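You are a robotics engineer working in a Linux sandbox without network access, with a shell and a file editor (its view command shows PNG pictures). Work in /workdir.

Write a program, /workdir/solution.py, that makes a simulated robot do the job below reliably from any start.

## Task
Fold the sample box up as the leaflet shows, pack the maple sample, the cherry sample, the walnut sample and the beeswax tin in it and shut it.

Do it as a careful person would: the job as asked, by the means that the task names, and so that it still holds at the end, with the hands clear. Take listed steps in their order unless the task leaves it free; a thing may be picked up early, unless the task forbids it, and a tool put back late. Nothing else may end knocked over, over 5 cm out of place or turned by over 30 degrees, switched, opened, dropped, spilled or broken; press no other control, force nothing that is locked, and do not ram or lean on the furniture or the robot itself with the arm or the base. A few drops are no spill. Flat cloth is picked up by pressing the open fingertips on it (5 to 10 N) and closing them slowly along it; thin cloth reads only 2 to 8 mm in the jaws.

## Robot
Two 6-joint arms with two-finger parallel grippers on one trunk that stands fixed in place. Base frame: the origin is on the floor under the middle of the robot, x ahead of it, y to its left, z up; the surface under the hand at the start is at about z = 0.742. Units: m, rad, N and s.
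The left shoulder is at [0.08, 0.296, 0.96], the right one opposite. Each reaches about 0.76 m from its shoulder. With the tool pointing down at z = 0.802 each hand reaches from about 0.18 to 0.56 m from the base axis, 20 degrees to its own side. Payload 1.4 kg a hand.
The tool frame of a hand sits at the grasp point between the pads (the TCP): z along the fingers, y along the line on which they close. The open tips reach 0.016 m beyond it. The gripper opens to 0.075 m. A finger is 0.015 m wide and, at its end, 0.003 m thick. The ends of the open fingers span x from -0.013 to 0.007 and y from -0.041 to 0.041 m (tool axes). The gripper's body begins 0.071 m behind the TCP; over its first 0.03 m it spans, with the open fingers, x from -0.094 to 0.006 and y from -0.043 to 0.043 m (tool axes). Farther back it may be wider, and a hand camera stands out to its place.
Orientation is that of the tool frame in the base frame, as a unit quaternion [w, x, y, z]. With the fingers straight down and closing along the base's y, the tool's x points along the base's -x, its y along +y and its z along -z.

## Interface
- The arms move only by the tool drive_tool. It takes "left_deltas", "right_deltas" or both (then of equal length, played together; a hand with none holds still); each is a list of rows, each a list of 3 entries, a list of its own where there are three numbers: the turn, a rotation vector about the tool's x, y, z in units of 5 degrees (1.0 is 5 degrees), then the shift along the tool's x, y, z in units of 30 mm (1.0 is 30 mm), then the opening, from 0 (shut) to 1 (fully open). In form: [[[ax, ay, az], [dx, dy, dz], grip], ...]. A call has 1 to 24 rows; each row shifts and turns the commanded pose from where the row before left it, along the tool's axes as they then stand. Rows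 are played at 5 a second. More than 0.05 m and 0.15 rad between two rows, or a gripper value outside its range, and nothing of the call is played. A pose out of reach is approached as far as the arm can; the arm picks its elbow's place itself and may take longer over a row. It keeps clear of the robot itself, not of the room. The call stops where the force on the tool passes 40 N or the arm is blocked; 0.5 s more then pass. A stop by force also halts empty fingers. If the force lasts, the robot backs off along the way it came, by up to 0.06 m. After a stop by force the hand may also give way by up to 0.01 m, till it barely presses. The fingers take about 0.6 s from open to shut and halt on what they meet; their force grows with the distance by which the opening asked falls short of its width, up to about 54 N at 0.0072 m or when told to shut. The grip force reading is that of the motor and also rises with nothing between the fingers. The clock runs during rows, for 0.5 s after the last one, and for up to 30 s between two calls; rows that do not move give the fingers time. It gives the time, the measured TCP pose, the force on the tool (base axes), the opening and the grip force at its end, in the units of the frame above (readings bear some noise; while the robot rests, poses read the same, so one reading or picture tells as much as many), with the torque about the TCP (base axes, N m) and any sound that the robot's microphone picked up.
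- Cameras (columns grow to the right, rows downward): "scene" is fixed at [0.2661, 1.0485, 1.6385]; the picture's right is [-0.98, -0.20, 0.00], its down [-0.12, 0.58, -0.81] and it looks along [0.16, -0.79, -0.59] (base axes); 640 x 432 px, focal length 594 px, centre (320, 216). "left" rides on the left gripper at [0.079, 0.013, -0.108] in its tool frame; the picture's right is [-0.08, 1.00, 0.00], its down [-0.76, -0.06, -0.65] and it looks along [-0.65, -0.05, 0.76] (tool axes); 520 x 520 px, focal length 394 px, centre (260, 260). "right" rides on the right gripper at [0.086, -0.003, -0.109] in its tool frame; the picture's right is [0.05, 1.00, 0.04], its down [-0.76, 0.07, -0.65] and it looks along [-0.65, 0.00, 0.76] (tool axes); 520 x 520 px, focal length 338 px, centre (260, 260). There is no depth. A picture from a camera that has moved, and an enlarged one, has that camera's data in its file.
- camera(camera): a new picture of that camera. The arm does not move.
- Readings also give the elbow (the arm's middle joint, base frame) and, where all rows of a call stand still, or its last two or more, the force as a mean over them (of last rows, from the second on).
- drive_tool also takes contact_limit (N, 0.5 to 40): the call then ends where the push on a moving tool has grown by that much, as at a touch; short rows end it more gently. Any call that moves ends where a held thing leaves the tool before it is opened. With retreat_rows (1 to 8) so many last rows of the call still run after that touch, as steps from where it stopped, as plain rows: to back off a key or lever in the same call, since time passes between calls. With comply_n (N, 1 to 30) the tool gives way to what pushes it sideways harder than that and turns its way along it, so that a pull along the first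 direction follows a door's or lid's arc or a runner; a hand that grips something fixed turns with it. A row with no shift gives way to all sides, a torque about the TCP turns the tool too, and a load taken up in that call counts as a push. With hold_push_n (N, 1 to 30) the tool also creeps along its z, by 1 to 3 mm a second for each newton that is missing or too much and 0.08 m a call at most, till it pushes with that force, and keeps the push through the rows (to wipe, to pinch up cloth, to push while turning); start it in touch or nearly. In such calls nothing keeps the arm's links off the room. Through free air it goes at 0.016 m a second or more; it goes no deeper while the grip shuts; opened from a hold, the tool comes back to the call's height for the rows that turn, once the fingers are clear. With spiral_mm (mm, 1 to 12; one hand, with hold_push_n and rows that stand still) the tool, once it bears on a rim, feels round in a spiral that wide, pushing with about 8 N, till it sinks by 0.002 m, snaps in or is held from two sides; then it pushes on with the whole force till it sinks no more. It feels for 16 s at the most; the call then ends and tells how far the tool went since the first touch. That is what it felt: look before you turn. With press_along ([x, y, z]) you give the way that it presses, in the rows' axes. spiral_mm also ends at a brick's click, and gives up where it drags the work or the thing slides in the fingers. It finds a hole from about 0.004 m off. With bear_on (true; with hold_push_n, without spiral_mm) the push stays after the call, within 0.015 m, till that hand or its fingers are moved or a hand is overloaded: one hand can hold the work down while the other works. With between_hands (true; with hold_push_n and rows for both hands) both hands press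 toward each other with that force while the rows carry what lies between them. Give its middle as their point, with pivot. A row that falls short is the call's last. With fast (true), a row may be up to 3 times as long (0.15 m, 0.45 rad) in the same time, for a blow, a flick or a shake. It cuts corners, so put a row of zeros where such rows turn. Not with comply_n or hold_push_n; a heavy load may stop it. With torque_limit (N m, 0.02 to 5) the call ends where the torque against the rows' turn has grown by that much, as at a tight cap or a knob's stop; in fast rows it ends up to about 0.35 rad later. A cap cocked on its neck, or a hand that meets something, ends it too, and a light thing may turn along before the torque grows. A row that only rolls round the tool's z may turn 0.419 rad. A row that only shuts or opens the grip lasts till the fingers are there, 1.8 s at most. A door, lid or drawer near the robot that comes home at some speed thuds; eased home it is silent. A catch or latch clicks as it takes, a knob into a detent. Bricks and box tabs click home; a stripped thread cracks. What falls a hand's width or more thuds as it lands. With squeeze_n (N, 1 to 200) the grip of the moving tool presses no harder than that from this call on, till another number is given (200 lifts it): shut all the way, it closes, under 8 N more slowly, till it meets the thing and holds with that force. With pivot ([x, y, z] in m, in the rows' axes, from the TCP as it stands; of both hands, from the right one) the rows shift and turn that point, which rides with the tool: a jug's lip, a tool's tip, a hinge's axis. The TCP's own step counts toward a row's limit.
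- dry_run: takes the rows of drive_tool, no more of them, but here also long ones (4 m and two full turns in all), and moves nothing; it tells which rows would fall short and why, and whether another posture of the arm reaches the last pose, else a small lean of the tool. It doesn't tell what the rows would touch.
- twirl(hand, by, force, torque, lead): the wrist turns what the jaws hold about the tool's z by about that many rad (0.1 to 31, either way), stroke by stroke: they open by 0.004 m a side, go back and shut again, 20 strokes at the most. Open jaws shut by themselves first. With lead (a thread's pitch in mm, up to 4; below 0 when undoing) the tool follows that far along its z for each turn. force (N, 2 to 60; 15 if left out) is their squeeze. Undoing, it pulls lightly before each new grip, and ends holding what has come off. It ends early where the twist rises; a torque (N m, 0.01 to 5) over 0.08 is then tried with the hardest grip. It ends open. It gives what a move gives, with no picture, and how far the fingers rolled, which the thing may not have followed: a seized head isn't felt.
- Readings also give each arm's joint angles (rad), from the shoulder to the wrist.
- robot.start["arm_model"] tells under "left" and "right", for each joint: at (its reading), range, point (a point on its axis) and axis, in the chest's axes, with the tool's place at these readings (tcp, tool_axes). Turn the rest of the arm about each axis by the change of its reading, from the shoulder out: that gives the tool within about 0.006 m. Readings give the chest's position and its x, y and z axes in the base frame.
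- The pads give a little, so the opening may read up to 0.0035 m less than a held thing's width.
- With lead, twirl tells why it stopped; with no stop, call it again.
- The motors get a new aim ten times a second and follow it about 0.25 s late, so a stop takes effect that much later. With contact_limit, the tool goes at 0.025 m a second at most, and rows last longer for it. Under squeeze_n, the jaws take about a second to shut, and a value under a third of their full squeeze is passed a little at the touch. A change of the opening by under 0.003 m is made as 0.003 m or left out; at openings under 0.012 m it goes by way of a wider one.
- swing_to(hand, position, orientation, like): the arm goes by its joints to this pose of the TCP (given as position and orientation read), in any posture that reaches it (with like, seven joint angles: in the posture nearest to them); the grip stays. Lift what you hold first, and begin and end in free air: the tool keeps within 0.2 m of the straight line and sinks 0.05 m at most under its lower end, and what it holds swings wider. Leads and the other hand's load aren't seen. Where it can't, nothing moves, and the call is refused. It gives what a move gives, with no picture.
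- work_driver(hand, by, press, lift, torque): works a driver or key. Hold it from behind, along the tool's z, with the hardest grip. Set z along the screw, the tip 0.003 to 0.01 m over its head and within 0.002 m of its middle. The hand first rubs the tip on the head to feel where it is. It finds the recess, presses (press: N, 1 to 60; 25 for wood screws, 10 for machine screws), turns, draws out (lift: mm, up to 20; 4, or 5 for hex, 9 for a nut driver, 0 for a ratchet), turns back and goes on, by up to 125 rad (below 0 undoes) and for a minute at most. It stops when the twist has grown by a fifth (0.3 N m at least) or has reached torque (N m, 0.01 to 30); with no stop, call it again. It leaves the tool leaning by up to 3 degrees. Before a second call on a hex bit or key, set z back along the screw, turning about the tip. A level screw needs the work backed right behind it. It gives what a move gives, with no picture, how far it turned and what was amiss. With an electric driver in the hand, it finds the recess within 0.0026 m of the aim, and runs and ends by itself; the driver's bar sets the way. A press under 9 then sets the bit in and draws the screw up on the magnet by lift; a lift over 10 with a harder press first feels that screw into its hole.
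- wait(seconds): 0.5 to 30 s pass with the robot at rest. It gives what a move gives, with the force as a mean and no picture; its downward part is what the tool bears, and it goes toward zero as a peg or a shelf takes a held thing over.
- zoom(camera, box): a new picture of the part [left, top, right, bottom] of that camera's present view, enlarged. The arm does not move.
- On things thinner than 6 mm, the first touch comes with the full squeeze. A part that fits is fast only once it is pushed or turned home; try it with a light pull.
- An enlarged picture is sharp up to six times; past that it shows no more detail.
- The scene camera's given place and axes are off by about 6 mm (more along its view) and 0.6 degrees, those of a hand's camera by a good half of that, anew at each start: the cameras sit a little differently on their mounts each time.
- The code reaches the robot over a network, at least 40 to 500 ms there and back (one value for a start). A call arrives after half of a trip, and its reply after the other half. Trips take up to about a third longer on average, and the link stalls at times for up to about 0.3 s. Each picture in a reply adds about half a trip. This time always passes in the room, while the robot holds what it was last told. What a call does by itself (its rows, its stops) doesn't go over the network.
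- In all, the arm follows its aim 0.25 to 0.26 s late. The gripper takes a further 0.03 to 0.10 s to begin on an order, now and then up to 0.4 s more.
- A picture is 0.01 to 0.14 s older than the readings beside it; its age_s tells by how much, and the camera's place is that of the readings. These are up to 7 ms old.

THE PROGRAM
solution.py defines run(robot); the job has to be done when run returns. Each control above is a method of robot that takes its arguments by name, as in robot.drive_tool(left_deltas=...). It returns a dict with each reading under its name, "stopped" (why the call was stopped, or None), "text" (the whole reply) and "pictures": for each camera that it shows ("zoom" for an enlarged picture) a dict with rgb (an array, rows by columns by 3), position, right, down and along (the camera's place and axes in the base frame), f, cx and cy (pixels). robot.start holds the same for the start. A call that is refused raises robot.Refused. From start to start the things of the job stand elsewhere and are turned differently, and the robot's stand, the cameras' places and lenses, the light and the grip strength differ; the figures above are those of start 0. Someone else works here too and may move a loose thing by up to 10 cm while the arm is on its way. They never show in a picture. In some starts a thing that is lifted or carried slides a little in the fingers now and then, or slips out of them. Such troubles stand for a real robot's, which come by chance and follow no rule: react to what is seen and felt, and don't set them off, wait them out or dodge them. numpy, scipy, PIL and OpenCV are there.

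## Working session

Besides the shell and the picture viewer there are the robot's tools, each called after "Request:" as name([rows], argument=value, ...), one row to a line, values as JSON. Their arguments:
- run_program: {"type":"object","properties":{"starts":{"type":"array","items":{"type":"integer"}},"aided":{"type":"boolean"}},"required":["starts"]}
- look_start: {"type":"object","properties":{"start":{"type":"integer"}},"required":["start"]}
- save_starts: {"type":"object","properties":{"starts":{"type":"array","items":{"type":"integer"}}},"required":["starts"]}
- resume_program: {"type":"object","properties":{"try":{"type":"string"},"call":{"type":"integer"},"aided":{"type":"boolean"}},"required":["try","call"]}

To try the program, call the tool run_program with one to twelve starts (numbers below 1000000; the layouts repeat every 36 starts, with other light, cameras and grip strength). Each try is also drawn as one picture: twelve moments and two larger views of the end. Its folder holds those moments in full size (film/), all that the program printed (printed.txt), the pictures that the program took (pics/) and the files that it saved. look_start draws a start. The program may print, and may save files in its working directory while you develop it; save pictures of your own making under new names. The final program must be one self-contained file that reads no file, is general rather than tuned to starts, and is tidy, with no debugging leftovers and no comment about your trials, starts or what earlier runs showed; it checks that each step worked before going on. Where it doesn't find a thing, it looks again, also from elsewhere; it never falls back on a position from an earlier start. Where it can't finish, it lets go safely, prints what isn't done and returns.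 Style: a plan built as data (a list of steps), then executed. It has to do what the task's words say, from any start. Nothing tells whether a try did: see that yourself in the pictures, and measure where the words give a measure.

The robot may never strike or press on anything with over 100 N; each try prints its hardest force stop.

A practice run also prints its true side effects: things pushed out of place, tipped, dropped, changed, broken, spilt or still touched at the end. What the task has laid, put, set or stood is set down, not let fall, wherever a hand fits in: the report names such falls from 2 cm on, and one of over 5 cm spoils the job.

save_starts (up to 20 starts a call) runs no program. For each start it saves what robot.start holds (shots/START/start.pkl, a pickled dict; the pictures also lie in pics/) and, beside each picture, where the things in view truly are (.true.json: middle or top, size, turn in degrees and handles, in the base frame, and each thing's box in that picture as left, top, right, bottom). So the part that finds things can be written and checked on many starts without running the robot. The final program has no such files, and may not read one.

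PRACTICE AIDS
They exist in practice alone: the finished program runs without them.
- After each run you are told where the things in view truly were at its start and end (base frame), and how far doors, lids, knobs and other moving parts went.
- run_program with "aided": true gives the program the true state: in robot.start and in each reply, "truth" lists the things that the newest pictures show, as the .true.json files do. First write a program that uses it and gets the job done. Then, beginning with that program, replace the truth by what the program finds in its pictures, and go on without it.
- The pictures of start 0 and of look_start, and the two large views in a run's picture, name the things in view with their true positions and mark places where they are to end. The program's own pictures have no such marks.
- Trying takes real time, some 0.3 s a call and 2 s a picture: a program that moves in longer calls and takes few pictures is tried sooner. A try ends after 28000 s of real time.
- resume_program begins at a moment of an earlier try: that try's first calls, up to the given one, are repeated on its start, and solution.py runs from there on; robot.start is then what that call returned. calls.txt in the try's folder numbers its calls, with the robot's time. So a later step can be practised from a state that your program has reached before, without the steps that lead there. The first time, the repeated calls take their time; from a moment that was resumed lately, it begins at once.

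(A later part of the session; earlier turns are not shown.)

```bash
cd /workdir; cat src/plan.py src/dev.py src/head.py; cat exp/b2.py exp/b3.py; cat mk out; cat tools/ed.py
```

```text
# ---------------------------------------------------------------- the plan

def spots(nearers, lidwards, best, per_cm=2.5):
    """Places on the box (cost, mm nearer, mm lidward), dearer with their distance from the best one."""
    return [(per_cm * np.hypot(u - best[0], v - best[1]) / 10, u, v) for u in nearers for v in lidwards]


ON_BASE = spots((-35, 0, 35), (15, 40, 60), (0, 0))
ON_LID = spots((-35, 0, 35), (155, 175, 200), (0, 210))
ALONG_MIDDLE = spots((0,), (50, 110, 160, 210), (0, 50), 0.4)
ALONG_SIDE = spots((0,), (-68, -45, -20), (0, 0), 1.5)
ALONG_WING = spots((0,), (235, 252), (0, 225), 1.5)
ALONG_FLAP = spots((-40, 0, 40), (300,), (0, 300), 1.5)

# Each step: what it does, the method that does it, and that method's arguments.
PLAN = [
    ("find the blank and the things to pack", Job.look_around),
    ("set the things to pack aside", Job.clear_bench),
    ("bring the blank within reach", Job.slide_blank),
    ("measure the arms against the blank", Job.recalibrate),
    ("fold up the near side", Job.fold, "front", "near side", ALONG_SIDE, ON_BASE, 157, 80),
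    ("fold up the far side", Job.fold, "front", "far side", ALONG_SIDE, ON_BASE, 166, 84),
    ("turn in the far front ear", Job.tuck, "front", "far front ear", ALONG_MIDDLE),
    ("turn in the near front ear", Job.tuck, "front", "near front ear", ALONG_MIDDLE),
    ("roll the front wall over the ears and lock it", Job.roll_front, ON_BASE),
    ("turn in the far back ear", Job.tuck, "lid", "far back ear", spots((96.5,), (-45, -20), (96.5, 0), 0.5), "near side"),
    ("turn in the near back ear", Job.tuck, "lid", "near back ear", spots((-96.5,), (-45, -20), (-96.5, 0), 0.5), "far side"),
    ("fold in the near wing", Job.fold, "lid", "near wing", ALONG_WING, ON_LID, 177, 88),
    ("fold in the far wing", Job.fold, "lid", "far wing", ALONG_WING, ON_LID, 177, 88),
    ("fold in the flap", Job.fold, "lid", "flap", ALONG_FLAP, ON_LID, 135, 62),
]


import copy, pickle, time, os, traceback
np.set_printoptions(precision=1,suppress=True,linewidth=200)
class Spy:
    """Logs every call."""
    def __init__(s,robot):
        s.robot=robot; s.start=robot.start; s.Refused=robot.Refused; s.log=[]; s.n=0; s.tag=''; s.last=robot.start; s.truth={}; s.job=None
    def __getattr__(s,name):
        f=getattr(s.robot,name)
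        def call(**kw):
            s.n+=1
            r=f(**kw)
            if 'clock' in r:
                if r.get('truth'): s.truth={t['name'].replace('sample box ',''):t for t in r['truth']}
                s.last=r; s.log.append(dict(kind='move',box=angles(s),n=s.n,tag=s.tag,grip={h:a.grip for h,a in s.job.rig.arms.items()} if s.job else None,load={h:a.load for h,a in s.job.rig.arms.items()} if s.job else None,sent={h:a.sent.copy() for h,a in s.job.rig.arms.items()} if s.job else None,aim={h:a.aim.copy() for h,a in s.job.rig.arms.items()} if s.job else None,r={k:v for k,v in r.items() if k not in('pictures','truth')}))
                extra=[l for l in r['text'].split('\n') if not l.startswith(('left_','right_','clock','chest','left joints','right joints','stops so far'))]
                if extra: print('   [%d]'%s.n,' | '.join(extra)[:300])
            for k,p in (r.get('pictures') or {}).items():
                if r.get('truth'): s.truth={t['name'].replace('sample box ',''):t for t in r['truth']}
                s.log.append(dict(kind='pic',n=s.n,cam=kw.get('camera',k),tag=s.tag,pic=p,truth=s.truth,r={k:v for k,v in s.last.items() if k not in('pictures','truth')}))
            return r
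        return call
def angles(spy):
    T=spy.truth; b=T.get('sample box')
    return ' '.join('%s=%g'%(''.join(w[0] for w in n.split()) if n!='lid' else 'lid',t['now']) for n,t in sorted(T.items()) if 'now' in t and abs(t['now'])>1.5)+(' box %s %s tilt %s'%(b['centre'],b['yaw'],b['tilt']) if b else '')
def checkpoint(job,name):
    spy=job.rig.robot; job.rig.robot=None
    pickle.dump((job,spy.n,spy.start),open('ck_%s.pkl'%name,'wb')); job.rig.robot=spy
    print('CHECKPOINT',name,'call',spy.n,'clock',spy.last['clock'])
def restore(spy,path,later=None):
    import glob
    job,n,start=pickle.load(open(glob.glob('/workdir/runs/'+path.replace('/','*/ck_')+'.pkl')[0],'rb'))
    job.rig.robot=spy; job.rig.reply=spy.start if 'clock' in spy.start else job.rig.reply; spy.last=job.rig.reply; spy.start=start; spy.n=n; spy.job=job
    for k,v in Job(type('R',(),dict(start=start))).__dict__.items(): job.__dict__.setdefault(k,v)
    for a in job.rig.arms.values(): a.__dict__.setdefault('adrift',False)
    if later:
        r,n=later.split(':'); spy.n=int(n); e=[e for e in pickle.load(open(glob.glob('/workdir/runs/'+r+'*/log.pkl')[0],'rb'))['log'] if e['kind']=='move' and e['n']<=int(n)][-1]
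        job.rig.reply=spy.last=e['r']
        for h,a in job.rig.arms.items(): a.sent=e['sent'][h]; a.aim=e['aim'][h]; a.grip=e.get('grip',{}).get(h,min(1,e['r'][h+'_finger_gap']/.075)); a.load=e.get('load',{}).get(h,np.zeros(6))
    return job
def run(robot):
    spy=Spy(robot)
    try: main(spy)
    except Exception: traceback.print_exc(file=_sys.stdout)
    finally:
        pickle.dump(dict(start=spy.start,log=spy.log),open('log.pkl','wb'))
        print(' '*2400)


def tname(c,n):
    n=n.replace('near','right' if c.near>0 else 'left').replace('far','left' if c.near>0 else 'right')
    return n.replace('wing','lid wing').replace('flap','lid flap')
def short(n): return ''.join(w[0] for w in n.split()) if ' ' in n and 'wing' not in n else n.replace('ear ','').replace('ar ','')
def report(job,views,before,unsure,reach,tally):
    spy=job.rig.robot; c=job.carton; T={}
    for e in [e for e in spy.log if e['kind']=='pic'][-len(views):]: T.update(e['truth'])
    spy.log.append(dict(kind='watch',n=spy.n,before=before,after=copy.deepcopy(c),places=[v.place for v in views],hidden=[np.packbits(v.hidden) for v in views],unsure=unsure,reach=reach,truth=T))
    out=[]
    for n,a in c.angles.items():
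        t=T.get(tname(c,n),{}).get('now')
        if n in (unsure or {}) or (t is not None and abs(t-a)>3): out.append('%s=%.0f(%s)[%d/%d]'%(short(n),a,t,*tally[n]))
    d=difference(before[0].place,c.place); b=T.get('sample box')
    print('  [%d] watch'%spy.n,' '.join(out),'fit %d/%d'%tuple(sum(tally.values())),'moved',(d[:2]*1000).round(),'%.1f'%np.degrees(d[5]),*(('err',((c.place[:3,3]-b['centre'])*1000).round(),'tilt',b['tilt']) if b else ()))
def peek(job,cam='scene',tag=''):
    spy=job.rig.robot; spy.tag=tag
    if cam=='scene': c=job.carton.corners(); job.rig.look_scene(np.vstack([c,c+0.05*EZ]))
    else: spy.camera(camera=cam)
    spy.tag=''; print(f'  [{spy.n}] {tag}:',angles(spy))
def mm(job,p): return (apply(inverse(job.carton.place),p)*1000*(job.carton.near,1,1)).round(1)
def dirn(job,f): return (job.carton.place[:3,:3].T@f*(job.carton.near,1,1)).round(1)
def s1(job,h,tip=None,tag=''):
    rig=job.rig; tip=TIP if tip is None else tip
    print('   ',tag,h[0],'aim',mm(job,apply(rig.aim(h),tip)),'is',mm(job,apply(rig.tool(h),tip)),'F',dirn(job,rig.reply[h+'_force']),'push',dirn(job,rig.push(h,tip)),'g%.1f'%(rig.gap(h)*1000))
def true_angle(job,n): return job.rig.robot.truth.get(tname(job.carton,n),{}).get('now')
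def steps(job,first,last=None):
    for k,(words,action,*args) in list(enumerate(PLAN))[first:last]:
        t=time.time(); print('STEP',k,words); action(job,*args); checkpoint(job,'s%d'%k); print('   (%.0f s)'%(time.time()-t),angles(job.rig.robot))
def tell(job,what,o,more=''):
    T=o.poses[min(1,len(o.poses)-1)]; f=lambda v:'('+' '.join('%.0f'%x for x in v)+')'
    if job.carton: print('   %s cost %.0f room %.2f at %s lean %.0f z %s q %s q3>%.0f %s'%(what,o.cost,o.room,f(mm(job,apply(T,TIP))),np.degrees(np.arccos(min(1,-T[2,2]))),f(dirn(job,T[:3,2]*100)[:2]),f(np.degrees(o.postures[0])),np.degrees(min(q[2] for q in o.postures)),more))
import sys as _sys
class _M:
    def __init__(s,g): s.__dict__=g
__name__='sol'; _sys.modules['sol']=_M(globals())


def main(spy):
  job=restore(spy,'081/s4','081:212'); rig=job.rig; hand='right'; R=rig.aim(hand)[:3,:3]
  crease=Crease(job.carton,'far side',(0,-68)); span=crease.span; outer=crease.finger(R,span)
  def say(tag):
        g=rig.gap(hand); T=rig.tool(hand); roll=np.degrees(rotvec_of(T[:3,:3]@R.T)@crease.axis)
        print(tag,'in',mm(job,apply(T,crease.finger(R,-g)))[::2],'out',mm(job,apply(T,crease.finger(R,g)))[::2],'roll %.1f g %.1f gf %.1f'%(roll,g*1000,rig.reply[hand+'_gripper_force']),true_angle(job,'far side'),'F %.0f'%np.linalg.norm(rig.reply[hand+'_force']))
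  def goal(roll, closer, rows=2):
        gap, force = span-max(0,roll)/12000, np.interp(roll, (25, 40), (24, 20)) * EZ + np.interp(roll,(25,40),(6,6)) * crease.out
        return Goal(crease.pinched(R, roll, gap), -force, crease.finger(R, -gap), span - closer, rows)
  for seq in ([(-3,0),(-3,3.5),(2,3.5),(6,3.5),(6,6.7),(8,6.7),(10,6.7),(12,6.7),(14,6.7),(16,6.7),(18,6.7),(22,6.7)],):
    beside = crease.edged(R, 0.009)
    rig.move({hand: [Goal(raised(beside, 0.02), opening=span), Goal(beside), Goal(beside, -3.5 * EZ, outer)]}, speed=0.05); say('down')
    rig.move({hand: Goal(crease.edged(R, 0), -3.5 * EZ - 7 * crease.out, outer, rows=6)}, speed=0.02, rest=1); say('edge')
    for roll,closer in seq:
        rig.move({hand: goal(roll,closer/1000)}); say((roll,closer)); spy.zoom(camera=hand,box=[140,180,400,225])


def main(spy):
  job=restore(spy,'081/s4','081:212'); rig=job.rig; hand='right'; R=rig.aim(hand)[:3,:3]
  for behind,N,P,sq,hold in ((0.022,14,1,7.9,0),(0.012,14,1,7.9,0),(0.004,14,1,7.9,0)):
    Crease.BEHIND=behind
    crease=Crease(job.carton,'far side',(0,-62)); span=crease.span; outer=crease.finger(R,span)
    def say(tag):
        g=rig.gap(hand); T=rig.tool(hand); roll=np.degrees(rotvec_of(T[:3,:3]@R.T)@crease.axis)
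        print(tag,'in',mm(job,apply(T,crease.finger(R,-g)))[::2],'out',mm(job,apply(T,crease.finger(R,g))),'roll %.1f g %.1f gf %.1f'%(roll,g*1000,rig.reply[hand+'_gripper_force']),true_angle(job,'far side'))
    def goal(roll, opening=None, rows=2):
        gap, force = span-max(0,roll)/12000, N * EZ + P * crease.out
        return Goal(crease.pinched(R, roll, gap), -force, crease.finger(R, -gap), opening, rows)
    rig.move({'left':Goal(rig.aim('left'),-20*EZ,TIP)})
    beside = crease.edged(R, 0.007)
    rig.move({hand: [Goal(raised(beside, 0.02), opening=span), Goal(beside), Goal(beside, -2.5 * EZ, outer)]}, speed=0.05,squeeze_n=200)
    rig.move({hand: Goal(crease.edged(R, 0), -2.5 * EZ - 5 * crease.out, outer, rows=6)}, speed=0.02, rest=1); say('edge')
    rig.move({hand: goal(-3)}); say('press')
    rig.move({'left':Goal(rig.aim('left'),-hold*EZ,TIP)})
    rig.move({hand: goal(-3,0,1)},rest=2,squeeze_n=sq); say('sq')
    try:
      for roll in (2,6,9,12,15,18,22,26,30):
        rig.move({hand: goal(roll)}); say(roll)
        if true_angle(job,'far side')<2: break
    except Halt: pass
    job.set_gap(hand,0.075)
    rig.move({hand: [Goal(raised(rig.aim(hand), 0.003)), Goal(raised(crease.pinched(R, 0, span), 0.03), rows=3)]})
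    if true_angle(job,'far side')>5: break
#!/bin/bash
cd /workdir/src; cat head.py $(cat ORDER) dev.py ../exp/$1.py > ../solution.py; date; [ -n "$2" ] && python3 ../tools/dry.py $3
true
#!/bin/bash
date; d=$(ls -d /workdir/runs/* | sort -V | tail -1); echo $d; cut -c1-${2:-220} $d/printed.txt | head -n -1 | tail -${1:-80}
def sub(f,a,b):
    f='/workdir/src/%s.py'%f; s=open(f).read(); assert s.count(a)==1,(f,a,s.count(a)); open(f,'w').write(s.replace(a,b))
def cut(f,a,b,new):
    """Replaces from a up to (not including) b; b None = end of file."""
    f='/workdir/src/%s.py'%f; s=open(f).read(); assert s.count(a)==1,(f,a,s.count(a)); i=s.index(a); j=len(s) if b is None else s.index(b,i+1); open(f,'w').write(s[:i]+new+s[j:])
```

```bash
cd /workdir; cat src/carton.py; cat src/pack.py
```

```text
# ---------------------------------------------------------------- the box

def both_halves(*corners):
    return [(-u, v) for u, v in corners[::-1]] + list(corners)


# The blank in mm; u across, v toward the lid. Name: (parent, point on the crease, way out from it, outline).
MIDDLE_PANELS = {
    "base": (None, (0, 0), (0, 1), both_halves((96.5, -81.5), (96.5, 81.5))),
    "front wall": ("base", (0, -81.5), (0, -1), both_halves((98, -132.5), (98, -81.5))),
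    "wall top": ("front wall", (0, -132.5), (0, -1), both_halves((93.5, -139.5), (93.5, -132.5))),
    "inner wall": ("wall top", (0, -139.5), (0, -1), both_halves((91, -187.3), (93.5, -139.5))),
    "back wall": ("base", (0, 81.5), (0, 1), both_halves((96.7, 81.5), (96.7, 132.5))),
    "lid": ("back wall", (0, 132.5), (0, 1), both_halves((92, 132.5), (92, 285.5))),
    "flap": ("lid", (0, 285.5), (0, 1), both_halves((87.5, 285.5), (76, 328)))}
PAIRED_PANELS = {
    "side": ("base", (96.5, 0), (1, 0), [(96.5, -78), (147.5, -78), (147.5, 78), (96.5, 78)]),
    "front ear": ("side", (96.5, -78), (0, -1), [(99.5, -78), (99.5, -137), (135.5, -137), (145.5, -117), (145.5, -78)]),
    "back ear": ("side", (96.5, 78), (0, 1), [(99.5, 78), (99.5, 137), (135.5, 137), (145.5, 117), (145.5, 78)]),
    "wing": ("lid", (92, 209), (1, 0),
             [(92, 138.5), (103, 142), (115, 151.5), (126, 167), (135, 186), (135, 262), (92, 278.7)])}


class Panel:
    """A stiff piece of the blank, in the flat blank's frame."""

    def __init__(self, parent, crease, out, outline, mirror=1):
        self.parent = parent
        self.crease, self.out = vec(mirror * crease[0], crease[1], 0) / 1000, vec(mirror * out[0], out[1], 0)
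        self.axis = np.cross(self.out, EZ)
        self.corners = np.array([(mirror * u, v, 0) for u, v in outline]) / 1000
        self.length = np.max((self.corners - self.crease) @ self.out)
        normals, levels, marks, ways = [EZ, -EZ], [CARD / 2] * 2, [], []
        for a, b in zip(self.corners, np.roll(self.corners, -1, axis=0)):
            normal = unit(np.cross(b - a, EZ))
            normals.append(normal * np.sign(normal @ (a - self.corners.mean(axis=0))))
            levels.append(normals[-1] @ a)
            count = int(np.linalg.norm(b - a) / 0.0065)
            for share in (np.arange(count) + 0.5) / count:
                marks += [a + (b - a) * share + face * CARD / 2 * EZ for face in (1, -1)]
                ways += [unit(b - a)] * 2
        self.normals, self.levels, self.marks, self.ways = map(np.array, (normals, levels, marks, ways))


class Carton:
    """The box: where its base lies and how far each crease is bent, in degrees."""

    def __init__(self, place):
        self.place = place
        self.near = 1 if place[0, 0] < 0 else -1
        self.panels = {name: Panel(*shape) for name, shape in MIDDLE_PANELS.items()}
        for word, mirror in (("near", self.near), ("far", -self.near)):
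            for name, (parent, *shape) in PAIRED_PANELS.items():
                self.panels[f"{word} {name}"] = Panel(f"{word} side" if parent == "side" else parent, *shape, mirror)
        self.angles = dict.fromkeys(self.panels, 0.0)
        self.locked = set()

    def way(self, nearer, lidward, up):
        return self.place[:3, :3] @ vec(self.near * nearer, lidward, up)

    def at(self, nearer, lidward, up):
        """A point given in mm from the middle of the base."""
        return self.place[:3, 3] + self.way(nearer, lidward, up) / 1000

    def measure(self, point):
        """The reverse of at."""
        return apply(inverse(self.place), point) * (1000 * self.near, 1000, 1000)

    def frames(self, changes=None):
        angles, frames = {**self.angles, **(changes or {})}, {None: self.place}
        for name, panel in self.panels.items():
            frames[name] = frames[panel.parent] @ about(panel.crease, turn(panel.axis, angles[name]))
        return frames

    def carried_by(self, name):
        names = [name]
        for other, panel in self.panels.items():
            if panel.parent in names:
                names.append(other)
        return names

    def solids(self):
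        frames = self.frames()
        return [apply(frames[name], panel.corners) for name, panel in self.panels.items()]

    def corners(self):
        return np.vstack(self.solids())

    def blocks(self, changes=None, but=()):
        frames = self.frames(changes)
        return [Block(frames[name], panel.corners.min(axis=0) - CARD / 2 * EZ, panel.corners.max(axis=0) + CARD / 2 * EZ)
                for name, panel in self.panels.items() if name not in but]

    def trace(self, frames, eye, rays):
        """For each ray, the depth at which it meets the card, and what it meets: 2 a face, 1 a cut edge, 0 nothing."""
        depth, kind = np.full(len(rays), 9.0), np.zeros(len(rays), int)
        for name, panel in self.panels.items():
            slope = rays @ frames[name][:3, :3] @ panel.normals.T + 1e-12
            reach = (panel.levels - panel.normals @ apply(inverse(frames[name]), eye)) / slope
            entries = np.where(slope < 0, reach, -9.0)
            entry = entries.max(axis=1)
            hit = (entry > 0) & (entry < np.where(slope > 0, reach, 9.0).min(axis=1)) & (entry < depth)
            depth[hit], kind[hit] = entry[hit], 1 + (entries[hit].argmax(axis=1) < 2)
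        return depth, kind

    def edges(self, view, frames, names):
        """The visible marks on these panels' edges: panel, point, pixel, ways along and across, brighter side."""
        owners = np.concatenate([[name] * len(self.panels[name].marks) for name in names])
        points = np.vstack([apply(frames[name], self.panels[name].marks) for name in names])
        ways = np.vstack([self.panels[name].ways @ frames[name][:3, :3].T for name in names])
        pixels, depth = view.pixels(points), apply(inverse(view.place), points)[:, 2]
        along = view.pixels(points + 0.001 * ways) - pixels
        keep = view.shows(pixels) & (depth > 0.03) & (np.linalg.norm(along, axis=1) * depth > 3e-4 * view.f)
        owners, points, pixels, depth, along = (part[keep] for part in (owners, points, pixels, depth, along))
        across = along[:, ::-1] * (1, -1) / np.linalg.norm(along, axis=1, keepdims=True)
        (depth_a, kind_a), (depth_b, kind_b) = (
            self.trace(frames, view.place[:3, 3], view.rays(pixels + side * across)) for side in (-0.7, 0.7))
        keep = (np.minimum(depth_a, depth_b) > depth - 0.004) & ((kind_a != kind_b) | (np.abs(depth_a - depth_b) > 0.012))
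        return [part[keep] for part in (owners, points, pixels, along, across, np.sign(kind_a - kind_b))]

    def contrast(self, view, edges, offsets):
        """How much each mark looks like its edge at these offsets (pixels) across it."""
        _, _, pixels, along, across, sign = edges
        steps = np.concatenate([offsets - 1, offsets + 1])
        line = pixels[:, None] + across[:, None] * steps[:, None]
        before, after = np.split(sum(sample(view.brown, line + along[:, None] * run) for run in range(-3, 4)) / 7, 2, axis=1)
        change = (before - after) / (before + after + 20)
        return np.where(sign[:, None] == 0, np.abs(change), change * sign[:, None])

    def search(self, views, name, candidates, panels):
        """Sets a crease to the angle at which the pictures bear out these panels' edges best."""
        scores = -0.002 * np.abs(candidates - self.angles[name])
        for k, angle in enumerate(candidates):
            for view in views:
                edges = self.edges(view, self.frames({name: angle}), panels)
                if len(edges[0]):
                    contrast = self.contrast(view, edges, np.arange(-2.0, 2.1)).max(axis=1)
                    scores[k] += np.sum(np.clip(contrast, 0, 0.11) - 0.065)
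        self.angles[name] = float(candidates[np.argmax(np.convolve(np.pad(scores, 1, "edge"), [0.5, 1, 0.5], "valid"))])

    def shift(self, views, names, reach):
        """Moves the model over the table to where the pictures' card-coloured parts are."""
        frames, middle = self.frames(), self.at(0, 40, 0)
        step = max(0.003, reach / 15)
        steps = step * np.arange(-round(reach / step), round(reach / step) + 1)
        angles = 333 * steps
        moves = np.array([(x, y, 0) for x in steps for y in steps])
        scores = -0.1 * np.abs(angles)[:, None] - 40 * np.linalg.norm(moves, axis=1)
        for view in views:
            _, points, pixels, _, across, _ = self.edges(view, frames, names)
            inward = across * 2 * step * view.f / apply(inverse(view.place), points)[:, 2:]
            ahead, behind = (self.trace(frames, view.place[:3, 3], view.rays(pixels + k * inward))[1] > 0 for k in (1, -1))
            inward, points = (inward * np.where(ahead, 1, -1)[:, None])[ahead != behind], points[ahead != behind]
            card = np.clip(view.warmth, -0.04, 0.14)
            for k, angle in enumerate(angles if len(points) else ()):
                pixels = view.pixels(apply(about(middle, turn(EZ, angle)), points) + moves[:, None])
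                fit = sum(sample(card, pixels + run * inward) - sample(card, pixels - run * inward) for run in (0.4, 1))
                scores[k] += np.sum(np.where(view.shows(pixels), fit, 0.2), axis=1)
        k, move = np.unravel_index(scores.argmax(), scores.shape)
        self.place = pose(None, moves[move]) @ about(middle, turn(EZ, angles[k])) @ self.place

    def track(self, views, unsure, reach):
        """Finds the box again; unsure gives the span of angles in which to look for the creases that were worked."""
        sure = [name for name in self.panels if not any(name in self.carried_by(other) for other in unsure)]
        self.shift(views, sure, reach)
        if reach > 0.05:
            self.shift(views, sure, 0.021)
        self.refine(views, sure, (), (0.008, 0.005, 0.003, 0.002))
        for k, (name, (low, high)) in enumerate(unsure.items()):
            later = [moved for other in list(unsure)[k + 1:] for moved in self.carried_by(other)]
            self.search(views, name, np.arange(low, high + 1, 1.5), [moved for moved in self.carried_by(name) if moved not in later])
        return self.refine(views, list(self.panels), unsure, (0.004, 0.003, 0.002, 0.0015))

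    def refine(self, views, names, unsure, searches):
        """Fits place and angles to the edges. Tells for each panel how many marks fit and how many were looked for."""
        creases = list(self.panels)[1:]
        loose = [4 if name in unsure else 0.001 if name in self.locked else 0.3 if max(abs(self.angles[name]), self.angles[self.panels[name].parent]) < 1 else 0.8
                 for name in creases]
        spread = np.concatenate([[0.01, 0.01, 0.05], np.radians(loose)] + [
            np.repeat((0.004, 0.003) if view.camera == "scene" else (0.001, 0.005), 3) for view in views])
        total = np.zeros(len(spread))
        for search in searches:
            frames, rows, gaps, tally = self.frames(), [np.diag(1 / spread)], [-total / spread], {}
            for k, view in enumerate(views):
                edges = owners, points, pixels, _, across, _ = self.edges(view, frames, names)
                if not len(owners):
                    continue
                scale = view.f / apply(inverse(view.place), points)[:, 2]
                window = np.maximum(search * scale, 2.0)
                offsets = np.arange(-np.ceil(window.max()), np.ceil(window.max()) + 0.1, 0.25)
                contrast = self.contrast(view, edges, offsets) * np.maximum(1 - 0.5 * (offsets / window[:, None]) ** 4, 0)
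                gap, noise = offsets[contrast.argmax(axis=1)], np.maximum(0.0006 * scale, 0.7)
                weight = np.clip(contrast.max(axis=1) / 0.06 - 0.5, 0, 1) / (1 + (2 * gap / window) ** 2) / noise
                motions = [EX + 0 * points, EY + 0 * points, np.cross(EZ, points - self.place[:3, 3])]
                for name in creases:
                    panel, T = self.panels[name], frames[name]
                    motions.append(np.cross(T[:3, :3] @ panel.axis, points - apply(T, panel.crease))
                                   * np.isin(owners, self.carried_by(name))[:, None])
                for other in range(len(views)):
                    motions += [-(other == k) * (axis + 0 * points) for axis in np.eye(3)]
                    motions += [-(other == k) * np.cross(axis, points - view.place[:3, 3]) for axis in np.eye(3)]
                slopes = np.sum((view.pixels(points + 1e-5 * np.array(motions)) - pixels) * across, axis=2).T * 1e5
                rows.append(slopes * weight[:, None])
                gaps.append(gap * weight)
                fits = (contrast.max(axis=1) > 0.05) & (np.abs(gap) < 1.7 * noise)
                for name in self.panels:
                    tally[name] = tally.get(name, 0) + vec(fits[owners == name].sum(), np.sum(owners == name))
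            step = np.linalg.lstsq(np.vstack(rows), np.concatenate(gaps), rcond=None)[0]
            total += step
            self.place = pose(rot(EZ * step[2]) @ self.place[:3, :3], self.place[:3, 3] + (*step[:2], 0))
            for name, change in zip(creases, step[3:]):
                self.angles[name] += np.degrees(change)
            for view, change in zip(views, step[3 + len(creases):].reshape(-1, 6)):
                view.place = pose(rot(change[3:]) @ view.place[:3, :3], view.place[:3, 3] + change[:3])
        return {name: tally.get(name, vec(0, 0)) for name in self.panels}

    # ------------------------------------------------------------ handling the things to pack

    def workplace(self, frontward):
        """The pose in which the box is worked on, its base that far toward the hand at its front."""
        near = self.carton.near
        ahead = next(x for x in np.arange(0.4, 0.6, 0.004) if self.tabletop.room(np.array([(x, -0.1, 0), (x, 0.1, 0)])) > 0.09)
        return pose(turn(EZ, 90 + 90 * near), (ahead, near * frontward, self.carton.place[2, 3]))

    def hand_for(self, name):
        return HANDS[int(self.items[name].place[1, 3] < 0)]

    def update_items(self, views):
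        """Moves the known things to where these pictures show them; tells which were seen."""
        def unlike(pair):
            known, seen = self.items[pair[0]], pair[1]
            return min(known.distance(seen), 0.05) / 0.25 + np.linalg.norm(np.log(known.colour / seen.colour))

        matched = {}
        for name, item in sorted(itertools.product(self.items, self.items_in(views)), key=unlike):
            if (name not in matched and name not in self.packed and item not in matched.values()
                    and item.is_round == self.items[name].is_round and unlike((name, item)) < 0.7):
                print('    seen', name, (item.place[:2, 3] - self.items[name].place[:2, 3]) * 1000, '%.2f' % unlike((name, item)), item.size[0] * 1000 // 1) #D
                matched[name], self.items[name].place = item, item.place
        return list(matched)

    def find_item(self, name):
        """Looks for a thing from above its last place, then all over the table."""
        hand, point = self.hand_for(name), self.items[name].place[:3, 3]
        self.viewpoint(hand, point, self.rig.arms[hand].chain.points[0] - point)
        if name in self.update_items([self.rig.look(hand)]):
            return
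        self.park(other_hand(hand))
        for hands, jitter in (([hand], 0), ([other_hand(hand)], 0), (HANDS, 0.25)):
            if name in self.update_items(self.overview(hands, jitter)):
                return
        raise Failure(f"the {name} isn't found")

    def plan_carry(self, hand, name, places):
        """Picks one of the places (cost, pose) and a grasp, as the tool's pose in the thing's frame, that suits it."""
        item, options = self.items[name], []
        neighbours = [other.block() for other in self.items.values() if other is not item]
        for heading, lean in itertools.product(range(0, 360, 30 if item.is_round else 180), range(-50, 31, 10)):
            R = turn(EZ, heading) @ tool_axes(-EZ, EX) @ turn(EY, lean)
            grasp = tip_at(R, (0.005 + 0.005 * abs(R[2, 0])) * EZ)
            taking = [item.place @ grasp @ STAND_OFF, item.place @ grasp, raised(item.place @ grasp, 0.04)]
            tips = np.column_stack([apply(taking[1], [TIP + side * (item.size[1] / 2 + 0.01) * EY for side in (1, -1)]), [0.003] * 2])
            crowding = max(0, 0.004 - min(block.clearance(tips) for block in neighbours)) * 1e4
            if self.postures(hand, taking):
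                options += [Option(cost + abs(lean) / 2 + crowding, taking + [raised(place @ grasp, 0.07), place @ grasp], (grasp, place))
                            for cost, place in places]
        option = self.choose(hand, options, item.size[1], but=[*self.items, *ROLLED, "near back ear", "far back ear"])
        return option.postures, *option.detail

    def take(self, name, places):
        """Picks a thing up and carries it to above one of the places. Gives the hand, the grasp and that place."""
        item, rig = self.items[name], self.rig
        for _ in range(5):
            hand, expected = self.hand_for(name), item.place
            self.park(other_hand(hand))
            try:
                postures, grasp, place = self.plan_carry(hand, name, places)
            except Failure:
                self.draw_closer(hand, name)
                continue
            self.set_gap(hand, 0.075)
            self.travel(hand, postures[0])
            if name not in self.update_items([rig.look(hand)]):
                self.find_item(name)
            item.place = min((item.place @ pose(turn(EZ, angle)) for angle in range(0, 360, 1 if item.is_round else 180)),
                             key=lambda turned: abs(difference(expected, turned)[5]))
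            if np.linalg.norm(difference(expected, item.place) * (1, 1, 0, 0, 0, 0.1)) > 0.025:
                continue
            self.travel(hand, postures[0])
            T, wide = item.place @ grasp, min(0.075, item.size[1] + 0.022)
            rig.move({hand: [Goal(raised(T, 0.03), opening=wide), Goal(T)]}, speed=0.08)
            self.settle(hand, Goal(T), 0.002)
            rig.move({hand: Goal(rig.aim(hand), opening=0)}, rest=5, squeeze_n=22)
            grasp = pose(None, EY * -apply(inverse(item.place) @ rig.tool(hand), TIP)) @ inverse(item.place) @ rig.tool(hand)
            rig.move({hand: Goal(raised(T, 0.04))}, speed=0.08)
            print('    took', name, 'gap %.1f' % (rig.gap(hand) * 1000), apply(grasp, TIP) * 1000) #D
            if self.grips(hand, name):
                rig.arms[hand].held = item.balls(inverse(grasp))
                self.carried = name
                self.travel(hand, postures[3])
                return hand, grasp, place
        raise Failure(f"the {name} can't be picked up")

    def grips(self, hand, name):
        return abs(self.rig.gap(hand) - self.items[name].size[1]) < 0.008

    def put(self, name, hand, grasp, place, spare):
        """Lowers the held thing onto a place, opens the jaws by so much and rises."""
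        rig, T = self.rig, place @ grasp
        rig.move({hand: Goal(raised(T, 0.06))}, speed=0.08)
        self.settle(hand, Goal(raised(T, 0.06)))
        lowered = raised(rig.aim(hand), -0.0615)
        if not self.grips(hand, name):
            raise Failure(f"the {name} has slipped out of the fingers")
        rig.move({hand: [Goal(raised(lowered, 0.02)), Goal(lowered, rows=3)]}, speed=0.05)
        s1(self, hand, tag='put') #D
        rig.move({hand: [Goal(lowered, opening=rig.gap(hand) + spare), Goal(lowered, rows=5), Goal(raised(lowered, 0.07))]},
                 speed=0.06, squeeze_n=200)
        self.items[name].place, self.carried, rig.arms[hand].held = place, None, np.zeros((0, 4))

    def draw_closer(self, hand, name):
        """Drags a thing that is too far off for a grasp toward the shoulder, with the fingertips on its top."""
        item, rig = self.items[name], self.rig
        home = (rig.arms[hand].chain.points[0] - item.place[:3, 3]) * (1, 1, 0)
        spot = apply(item.place, item.size * (0.25 * (item.place[:3, 0] @ unit(home)), 0, 1))
        options = []
        for aside, length in itertools.product(range(-45, 46, 15), (0.06, 0.1, 0.14)):
            pull = turn(EZ, aside) @ unit(home)
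            track = np.vstack([item.balls(pose(None, pull * length * share) @ item.place) for share in (0.33, 0.67, 1)])
            room = min(thing.clearance(track - (0, 0, 0.008, 0)) for thing in self.low_things([name])[1:] + [self.tabletop])
            options.append((abs(np.linalg.norm(home - pull * length) - 0.45) + 10 * max(0, 0.012 - room), aside, pull * length))
        pull = min(options)[2]
        options = [Option(cost, [tip_at(R, point) for point in (spot + 0.03 * EZ, spot, spot + pull, spot + pull + 0.05 * EZ)])
                   for cost, R in self.leanings(hand, spot, 60)]
        option = self.choose(hand, options, but=[name])
        self.approach(hand, option, 0)
        _, first, last, above = option.poses
        force = 3 * unit(pull) - 7 * EZ
        rig.move({hand: [Goal(first), Goal(first, -7 * EZ, TIP), Goal(first, force, TIP), Goal(last, force, TIP), Goal(last), Goal(above)]}, speed=0.05)
        print('    dragged', name, pull * 1000) #D
        item.place = pose(None, pull) @ item.place
        self.find_item(name)

    def clear_bench(self):
        """Sets the things to pack down within easy reach and out of the way of the folding."""
        places = [self.workplace(frontward) for frontward in (FRONT_WORK, BACK_WORK)]
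        needed = [Block(place, (-0.06, -0.24, -1), (0.06, 0.38, 1)) for place in places]
        places += [blend(self.carton.place, places[0], share) for share in (0.15, 0.4, 0.7)]
        needed += [Block(place, (-u, front, -1), (u, back, 1)) for place in places
                   for u, front, back in ((0.16, -0.16, 0.28), (0.11, -0.21, 0.345))]

        def reach(name, point):
            return np.linalg.norm((point - self.rig.arms[self.hand_for(name)].chain.points[0])[:2])

        def in_the_way(name, place, margin):
            return min(block.clearance(self.items[name].balls(place)) for block in needed) < margin

        def free_spots(name, heading, margin):
            item, others, spots = self.items[name], self.low_things([name])[1:], []
            for point in GROUND[42::3, ::2].reshape(-1, 3) + self.table * EZ:
                place = pose(turn(EZ, heading), point)
                if (0.22 < reach(name, point) < 0.54 and self.tabletop.room(item.corners(place)) > 0.008 + margin
                        and not in_the_way(name, place, margin)
                        and min(thing.clearance(item.balls(place)) for thing in others) > 0.016 + margin):
                    spots.append((100 * (abs(point[1]) + abs(point[0] - 0.33)), place))
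            return [(cost, place @ pose(turn(EZ, angle))) for cost, place in sorted(spots, key=lambda spot: spot[0])[:100:10]
                    for angle in range(0, 360, 90 if item.is_round else 180)]

        tended = set()
        for _ in range(8):
            names = [name for name, item in self.items.items() if in_the_way(name, item.place, -0.02 * (name in tended))
                     or reach(name, item.place[:3, 3]) > 0.48 and name not in tended]
            if not names:
                return
            name = min(names, key=lambda name: reach(name, self.items[name].place[:3, 3]))
            spots = free_spots(name, 0, 0.012) or sum((free_spots(name, heading, 0) for heading in (0, 45, 90, 135)), [])
            if spots:
                self.put(name, *self.take(name, spots), 0.018)
                print('  staged', name, self.items[name].place[:2, 3] * 1000) #D
            tended.add(name)
        raise Failure("the things to pack stay in the way")
```

```bash
cd /workdir; cat runs/079_start39/printed.txt | cut -c1-220 | head -70; cat runs/081_start39/printed.txt | cut -c1-220 | head -60
```

```text
STEP 4 fold up the near side
   work cost 17 room 0.92 at (122 -68 0) lean 10 z (-5 17) q (19 7 137 34 79 107) q3>103 
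   hold cost 22 room 1.00 at (-0 60 2) lean 10 z (4 -17) q (36 53 70 49 79 35) q3>66 apart 35 total 39
  [169] watch  fit 345/349 moved [-0. -1.] 0.0 err [-6. -2.  3.] tilt 0
    down r aim [ 86.5 -68.    2.4] is [ 90.6 -70.3  -0.3] F [-2.5 -0.7  9. ] push [ 0.7 -0.6 -9.2] g70.1
  [176] watch ns=1(0.0)[26/26] fit 374/379 moved [0. 1.] 0.0 err [-6. -1.  3.] tilt 0
    down r aim [ 86.5 -68.    2.4] is [ 90.3 -70.6  -0.2] F [-1.6 -0.3  7.2] push [ 0.5 -0.3 -9.9] g69.6
  [182] watch ns=1(0.0)[26/26] fit 371/376 moved [ 0. -0.] 0.0 err [-6. -1.  3.] tilt 0
    down r aim [ 86.5 -68.    2.4] is [ 90.6 -70.7  -0.5] F [-0.  -1.8 10.3] push [ 0.4 -0.4 -9.9] g70.3
  [188] watch ns=1(0.0)[26/26] fit 375/379 moved [-0.  0.] 0.0 err [-6. -1.  3.] tilt 0
    down r aim [ 86.5 -68.    2.4] is [ 90.7 -71.8  -0.3] F [-1.1 -0.2 10.9] push [  0.3   0.1 -10.8] g70.1
  [194] watch ns=1(0.0)[26/26] fit 372/376 moved [ 0. -0.] 0.0 err [-6. -1.  3.] tilt 0
    down r aim [ 86.5 -68.    2.4] is [ 89.9 -71.2  -0.5] F [-1.1 -0.6 10.2] push [  0.4  -0.2 -10.2] g70.3
     pry 0.0494 [ 97.4 -70.5   4. ] 0.041 18.6 [40.9, 0.0, 0.0]
  [201] watch ns=15(15.5)[26/26] fit 360/365 moved [1. 0.] 0.2 err [-5. -1.  3.] tilt 0
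    60 r aim [123.  -68.   30.3] is [125.  -69.3  28.5] F [ 2.5  0.5 -2.7] push [-3.4 -0.3  1.8] g44.6
  [216] peak: lbe=-37.9 lfe=-38 ls=149.3 box [0.414, -0.07, 0.746] 4.0 tilt 0
  [220] watch ns=86(87.1)[34/42] nfe=-16(-16.5)[25/28] nbe=-15(-17.2)[10/19] fit 344/378 moved [3. 1.] 1.4 err [-6. -1.  3.] tilt 0
CHECKPOINT s4 call 220 clock 540.3
   (198 s) lbe=-17.2 lfe=-16.5 ls=87.1 box [0.414, -0.07, 0.746] 4.0 tilt 0
STEP 5 fold up the far side
   work cost 28 room 0.92 at (-122 -68 0) lean 10 z (5 17) q (11 58 56 65 79 98) q3>54 
   hold cost 24 room 1.00 at (35 60 2) lean 10 z (-11 -13) q (40 37 99 29 87 81) q3>96 apart 33 total 52
  [227] watch  fit 346/395 moved [-0.  0.] 0.0 err [-5. -0.  3.] tilt 0
    down r aim [-86.5 -68.    2.4] is [-84.6 -71.   -0.5] F [ 1.8 -1.7 11.7] push [  0.2   0.2 -10.9] g70.1
     pry 0.0506 [-85.6 -72.1  -3.9] 0.043 0.0 [7.0, 0.0, 0.0]
  [235] watch fs=10(7.0)[72/72] fit 422/464 moved [-0.  0.] -0.2 err [-6. -0.  3.] tilt 0
    60 r aim [-123.4  -68.    30.3] is [-96.7 -71.1  21.3] F [-9.4  1.6 -3.1] push [0.8 0.5 0.8] g44.9
  [240] peak: lbe=-17.2 lfe=-16.5 ls=86.9 rs=8.4 box [0.407, -0.07, 0.746] 1.0 tilt 0
  [244] watch fs=12(8.4)[77/77] ffe=-1(0.0)[30/36] fbe=0(0.0)[46/46] fit 389/426 moved [-7. -1.] -2.5 err [-5. -1.  3.] tilt 0
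    60 r aim [-122.9  -68.    30.3] is [-94.6 -69.3  21.9] F [-2.7  0.2 -1.1] push [ 0.8 -0.1  0.9] g44.2
  [249] peak: lbe=-17.2 lfe=-16.5 ls=86.8 rs=8.7 box [0.401, -0.071, 0.746] -1.0 tilt 0
  [253] watch ns=84(86.8)[14/28] fs=12(8.7)[75/75] ffe=-1(0.0)[28/34] fbe=0(0.0)[46/46] fit 386/421 moved [-6. -0.] -2.3 err [-6. -0.  3.] tilt 0
    60 r aim [-123.4  -68.    30.3] is [-128.4  -73.6   26.1] F [-7.5 -0.7 -1.8] push [ 5.3 -0.2  2.1] g45.1
  [263] peak: lbe=-17.1 ls=86.7 rbe=-47.2 rfe=-42.4 rs=151.6 box [0.394, -0.071, 0.746] -4.0 tilt 0
  [267] watch ns=82(86.7)[16/31] nbe=-14(-17.1)[14/28] fs=84(84.9)[51/60] ffe=-18(-19.5)[5/18] fbe=-21(-22.1)[31/36] fit 310/370 moved [-8. -1.] -2.8 err [-7. -1.  3.] tilt 0
  [284] peak: lbe=-17.1 ls=86.7 rbe=-45.4 rfe=-38.7 rs=150.9 box [0.394, -0.071, 0.746] -4.0 tilt 0
  [288] watch ns=82(86.7)[16/31] nbe=-14(-17.1)[17/29] fs=88(89.5)[44/49] ffe=-19(-20.2)[4/17] fbe=-22(-23.1)[28/36] fit 303/359 moved [-0.  0.] -0.1 err [-7. -1.  3.] tilt 0
CHECKPOINT s5 call 288 clock 695.2
   (211 s) lbe=-17.1 ls=86.7 rbe=-23.1 rfe=-20.2 rs=89.5 box [0.394, -0.071, 0.746] -4.0 tilt 0
STEP 6 turn in the far front ear
   work cost 0 room 1.00 at (-110 -126 27) lean 2 z (-4 -0) q (18 45 74 59 90 -68) q3>74 
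   hold cost 6 room 1.00 at (-0 160 2) lean 0 z (-0 0) q (28 43 88 45 88 38) q3>85 apart 45 total 6
  [295] watch  fit 289/350 moved [1. 1.] 0.0 err [-6.  0.  3.] tilt 0
     r aim [-78.5 -31.   25.9] is [-78.1 -31.8  25. ] F [ 1.4 -0.2 -0.8] push [ 0.5 -0.4  0.7] g4.6
       [ 0.  -0.4  0.1] lbe=-17.1 rbe=-23.1 rfe=156.4 rs=89.2 box [0.394, -0.071, 0.747] -4.0 tilt 0
  [301] watch fs=86(87.3)[28/29] ffe=83(81.7)[26/28] fit 300/318 moved [-0. -1.] 0.1 err [-6. -1.  2.] tilt 0
CHECKPOINT s6 call 301 clock 737.4
   (59 s) lbe=-17.1 rbe=-23.1 rfe=81.7 rs=87.3 box [0.394, -0.071, 0.747] -4.0 tilt 0
STEP 7 turn in the near front ear
   work cost 0 room 1.00 at (106 -108 27) lean 2 z (4 0) q (20 3 135 44 88 114) q3>109 
   hold cost 4 room 1.00 at (-0 160 2) lean 0 z (-0 0) q (33 45 84 47 88 -3) q3>80 apart 52 total 4
  [308] watch  fit 266/292 moved [2. 0.] -0.2 err [-4. -0.  3.] tilt 0
     r aim [ 84.6 -47.9  26.1] is [ 82.7 -46.4  26.3] F [-1.2  0.5  1. ] push [ 0.  -0.4 -0.1] g5.5
       [ 0.6 -0.2 -0.6] lbe=-17.1 lfe=153.3 ls=91.7 rbe=-23.1 box [0.393, -0.071, 0.746] -4.0 tilt 0
  [314] watch ns=86(87.4)[36/51] nfe=73(72.1)[16/19] fit 363/408 moved [-2. -1.] -0.2 err [-5. -1.  3.] tilt 0
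     r aim [ 89.9 -46.5  26.3] is [ 87.2 -46.2  24.9] F [-1.1  1.1 -0.1] push [ 0.5 -0.4  1.6] g5.8
       [ 0.7 -0.8 -0.9] lbe=-17.1 lfe=161.7 ls=85.7 rbe=-23 box [0.395, -0.073, 0.747] -3.0 tilt 0
  [319] watch ns=79(79.3)[17/33] nfe=89(88.2)[13/18] fit 334/383 moved [ 1. -2.] 0.7 err [-7. -1.  2.] tilt 0
CHECKPOINT s7 call 319 clock 799.2
   (90 s) lbe=-17.1 lfe=88.2 ls=79.3 rbe=-23 box [0.395, -0.073, 0.747] -3.0 tilt 0
STEP 8 roll the front wall over the ears and lock it
   work cost 21 room 0.80 at (0 -159 1) lean 20 z (-34 5) q (12 13 126 21 95 15) q3>111 
   hold cost 34 room 1.00 at (35 60 2) lean 20 z (-25 -23) q (41 30 116 10 86 81) q3>113 apart 42 total 55
  [325] watch  fit 423/493 moved [ 1. -0.] 0.2 err [-5. -3.  3.] tilt 0
    down r aim [   0.  -122.5    3.2] is [   2.3 -127.5    2.3] F [-1.8  2.5 10.6] push [ -0.2   1.1 -13.3] g73.2
  [332] watch wt=-0(-0.3)[2/2] fit 402/463 moved [-1.  1.] -0.1 err [-5. -1.  3.] tilt 0
    down r aim [   0.  -122.5    3.2] is [   2.7 -127.4    2.2] F [ 2.   0.3 10.1] push [ -0.1   1.  -13.2] g73.9
  [338] watch wt=-0(-0.3)[2/2] fit 406/465 moved [-0.  0.] -0.0 err [-6. -1.  3.] tilt 0
    down r aim [   0.  -122.5    3.2] is [   0.6 -126.8    2.3] F [-3.2  2.3  9. ] push [  0.1   0.8 -12.6] g73.7
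STEP 4 fold up the near side
   work cost 17 room 0.92 at (116 -68 1) lean 10 z (-5 17) q (18 8 136 34 79 107) q3>101 
   hold cost 22 room 1.00 at (-35 60 2) lean 10 z (-13 -12) q (36 53 70 43 88 39) q3>66 apart 42 total 39
  [169] watch  fit 337/343 moved [ 0. -1.] 0.0 err [-6. -2.  3.] tilt 0
    down r aim [156.5 -68.   -0.6] is [161.1 -74.5  -4.8] F [-0.2 -0.1  1. ] push [ 0.2 -0.1  0.1] g62.9
    edge r aim [147.5 -68.   -0.6] is [142.7 -72.7  -3.2] F [ 9.8  0.9 -1.5] push [-5.8  0.5 -2.4] g63.4
     pry [ 82.  -74.5  -0.6] 0.055 0.1 [16.0, 0.0, 0.0]
  [177] watch ns=16(16.0)[26/26] fit 356/365 moved [1. 1.] 0.3 err [-5. -1.  3.] tilt 0
    down r aim [154.6 -68.   -0.6] is [158.1 -73.8  -4.2] F [-1.3  0.3  2.9] push [-0.   0.3 -0.6] g61.4
    edge r aim [145.6 -68.   -0.6] is [143.8 -72.2  -3.3] F [9.1 1.8 0. ] push [-6.4  0.4 -0.8] g61.9
   [181] stopped in row 2 (right hand): the force on the tool passed its limit at 40 N (the readings are from after the stop); the commanded pose is now the measured one
     pry slipped
  [188] watch ns=17(16.3)[26/26] fit 356/363 moved [-0. -0.] -0.0 err [-5. -0.  3.] tilt 0
    60 r aim [123.1 -68.   30.3] is [126.1 -69.2  28.4] F [ 3.4  0.1 -3.3] push [-4.1 -0.1  1.4] g44.9
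  [200] peak: lbe=-38 lfe=-38 ls=149.6 box [0.413, -0.071, 0.746] 4.0 tilt 0
  [204] watch ns=85(86.2)[18/34] nfe=-18(-18.2)[28/32] nbe=-19(-18.7)[14/27] fit 334/381 moved [2. 0.] 1.0 err [-6. -1.  3.] tilt 0
CHECKPOINT s4 call 204 clock 500.0
   (142 s) lbe=-18.7 lfe=-18.2 ls=86.2 box [0.413, -0.071, 0.746] 4.0 tilt 0
STEP 5 fold up the far side
   work cost 22 room 0.92 at (-116 -68 1) lean 10 z (5 17) q (11 55 60 63 79 98) q3>59 
   hold cost 24 room 1.00 at (35 60 2) lean 10 z (-11 -13) q (40 37 99 29 87 81) q3>96 apart 30 total 50
  [212] watch  fit 368/414 moved [-0.  0.] 0.0 err [-6. -1.  3.] tilt 0
    down r aim [-156.5  -68.    -0.6] is [-154.9  -67.1   -2. ] F [ 7.7 -0.7  5.9] push [-0.  -0.2 -3. ] g62.6
    edge r aim [-147.5  -68.    -0.6] is [-144.4  -66.1   -1.6] F [-12.6   0.7   1.9] push [ 6.4 -0.2 -3.3] g63.4
     pry [-75.7 -69.3  -4.6] 0.0547 0.0 [0.0, 0.0, 0.0]
  [220] watch fs=1(0.0)[39/39] fit 393/426 moved [ 0. -0.] -0.1 err [-5. -1.  3.] tilt 0
    down r aim [-156.5  -68.    -0.6] is [-156.2  -67.7   -1.4] F [-4.1 -0.7  3.6] push [-0.4  0.2 -3.7] g62.6
    edge r aim [-147.5  -68.    -0.6] is [-143.6  -66.4   -1.9] F [-4.2  1.6  2.1] push [ 6.6 -0.2 -3.4] g63.1
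     pry [-75.1 -72.6  -4.4] 0.0545 0.0 [0.0, 0.0, 0.0]
  [228] watch fs=2(0.0)[39/39] fit 387/425 moved [-0.  0.] -0.1 err [-6. -1.  3.] tilt 0
    down r aim [-156.5  -68.    -0.6] is [-155.4  -68.    -1.8] F [ 5.3 -0.7  5.6] push [-0.4  0.2 -3.6] g62.9
    edge r aim [-147.5  -68.    -0.6] is [-141.4  -66.6   -1.6] F [-4.8 -0.5  2. ] push [ 6.4 -0.1 -3.7] g63.4
     pry [-73.6 -71.3  -4.8] 0.0547 0.1 [0.4, 0.0, 0.0]
  [236] watch fs=2(0.4)[40/40] fit 390/416 moved [-2.  0.] -0.8 err [-6. -1.  3.] tilt 0
    down r aim [-156.5  -68.    -0.6] is [-156.4  -67.6   -1.3] F [-5.3  0.3  4.7] push [-0.2  0.1 -3.6] g64.1
    edge r aim [-147.5  -68.    -0.6] is [-140.8  -67.8   -1.5] F [-10.4   0.6   3.2] push [ 5.9  0.3 -4.1] g64.6
     pry [-73.3 -73.3  -4.6] 0.0542 0.1 [2.9, 0.0, 0.0]
  [244] watch fs=6(2.9)[54/54] fit 415/437 moved [-2.  0.] -0.9 err [-6. -1.  3.] tilt 0
    down r aim [-156.3  -68.    -0.6] is [-155.   -67.6   -2. ] F [11.6 -3.1  5. ] push [-0.6  0.3 -3.5] g62.4
    edge r aim [-147.3  -68.    -0.6] is [-143.6  -66.2   -1.7] F [-6.4  0.3  2.5] push [ 6.   0.  -3.8] g62.9
     pry [-75.7 -73.   -4.6] 0.0545 0.0 [0.9, 0.0, 0.0]
  [252] watch fs=2(0.9)[40/40] fit 387/409 moved [-1. -0.] -0.1 err [-6. -1.  3.] tilt 0
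    down r aim [-156.5  -68.    -0.6] is [-155.6  -68.5   -1.9] F [ 2.6 -0.6  5.2] push [-0.3  0.2 -3.6] g62.6
    edge r aim [-147.5  -68.    -0.6] is [-143.   -66.9   -1.8] F [-9.4  0.2  3.5] push [ 6.2  0.  -3.8] g63.1
     pry [-74.7 -73.9  -4.7] 0.0547 0.0 [2.9, 0.0, 0.0]
  [260] watch fs=6(2.9)[55/55] fit 411/437 moved [-1.  0.] -0.4 err [-6. -1.  3.] tilt 0
    down r aim [-156.2  -68.    -0.6] is [-156.3  -69.    -1.8] F [ 6.3 -1.1  5.6] push [-0.6  0.4 -3.9] g62.9
    edge r aim [-147.2  -68.    -0.6] is [-143.9  -67.6   -1.6] F [-8.6 -0.4  2.8] push [ 6.3  0.1 -3.9] g63.4
     pry [-75.4 -74.5  -4.5] 0.0547 0.1 [1.7, 0.0, 0.0]
  [268] watch fs=4(1.7)[43/43] fit 388/415 moved [-1. -1.] -0.1 err [-6. -1.  3.] tilt 0
Traceback (most recent call last):
  File "solution.py", line 2160, in run
    try: main(spy)
         ~~~~^^^^^
  File "solution.py", line 2201, in main
    job=restore(spy,'076/s3'); steps(job,4,9)
                               ~~~~~^^^^^^^^^
  File "solution.py", line 2194, in steps
    t=time.time(); print('STEP',k,words); action(job,*args); checkpoint(job,'s%d'%k); print('   (%.0f s)'%(time.time()-t),angles(job.rig.robot))
                                          ~~~~~~^^^^^^^^^^^
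```

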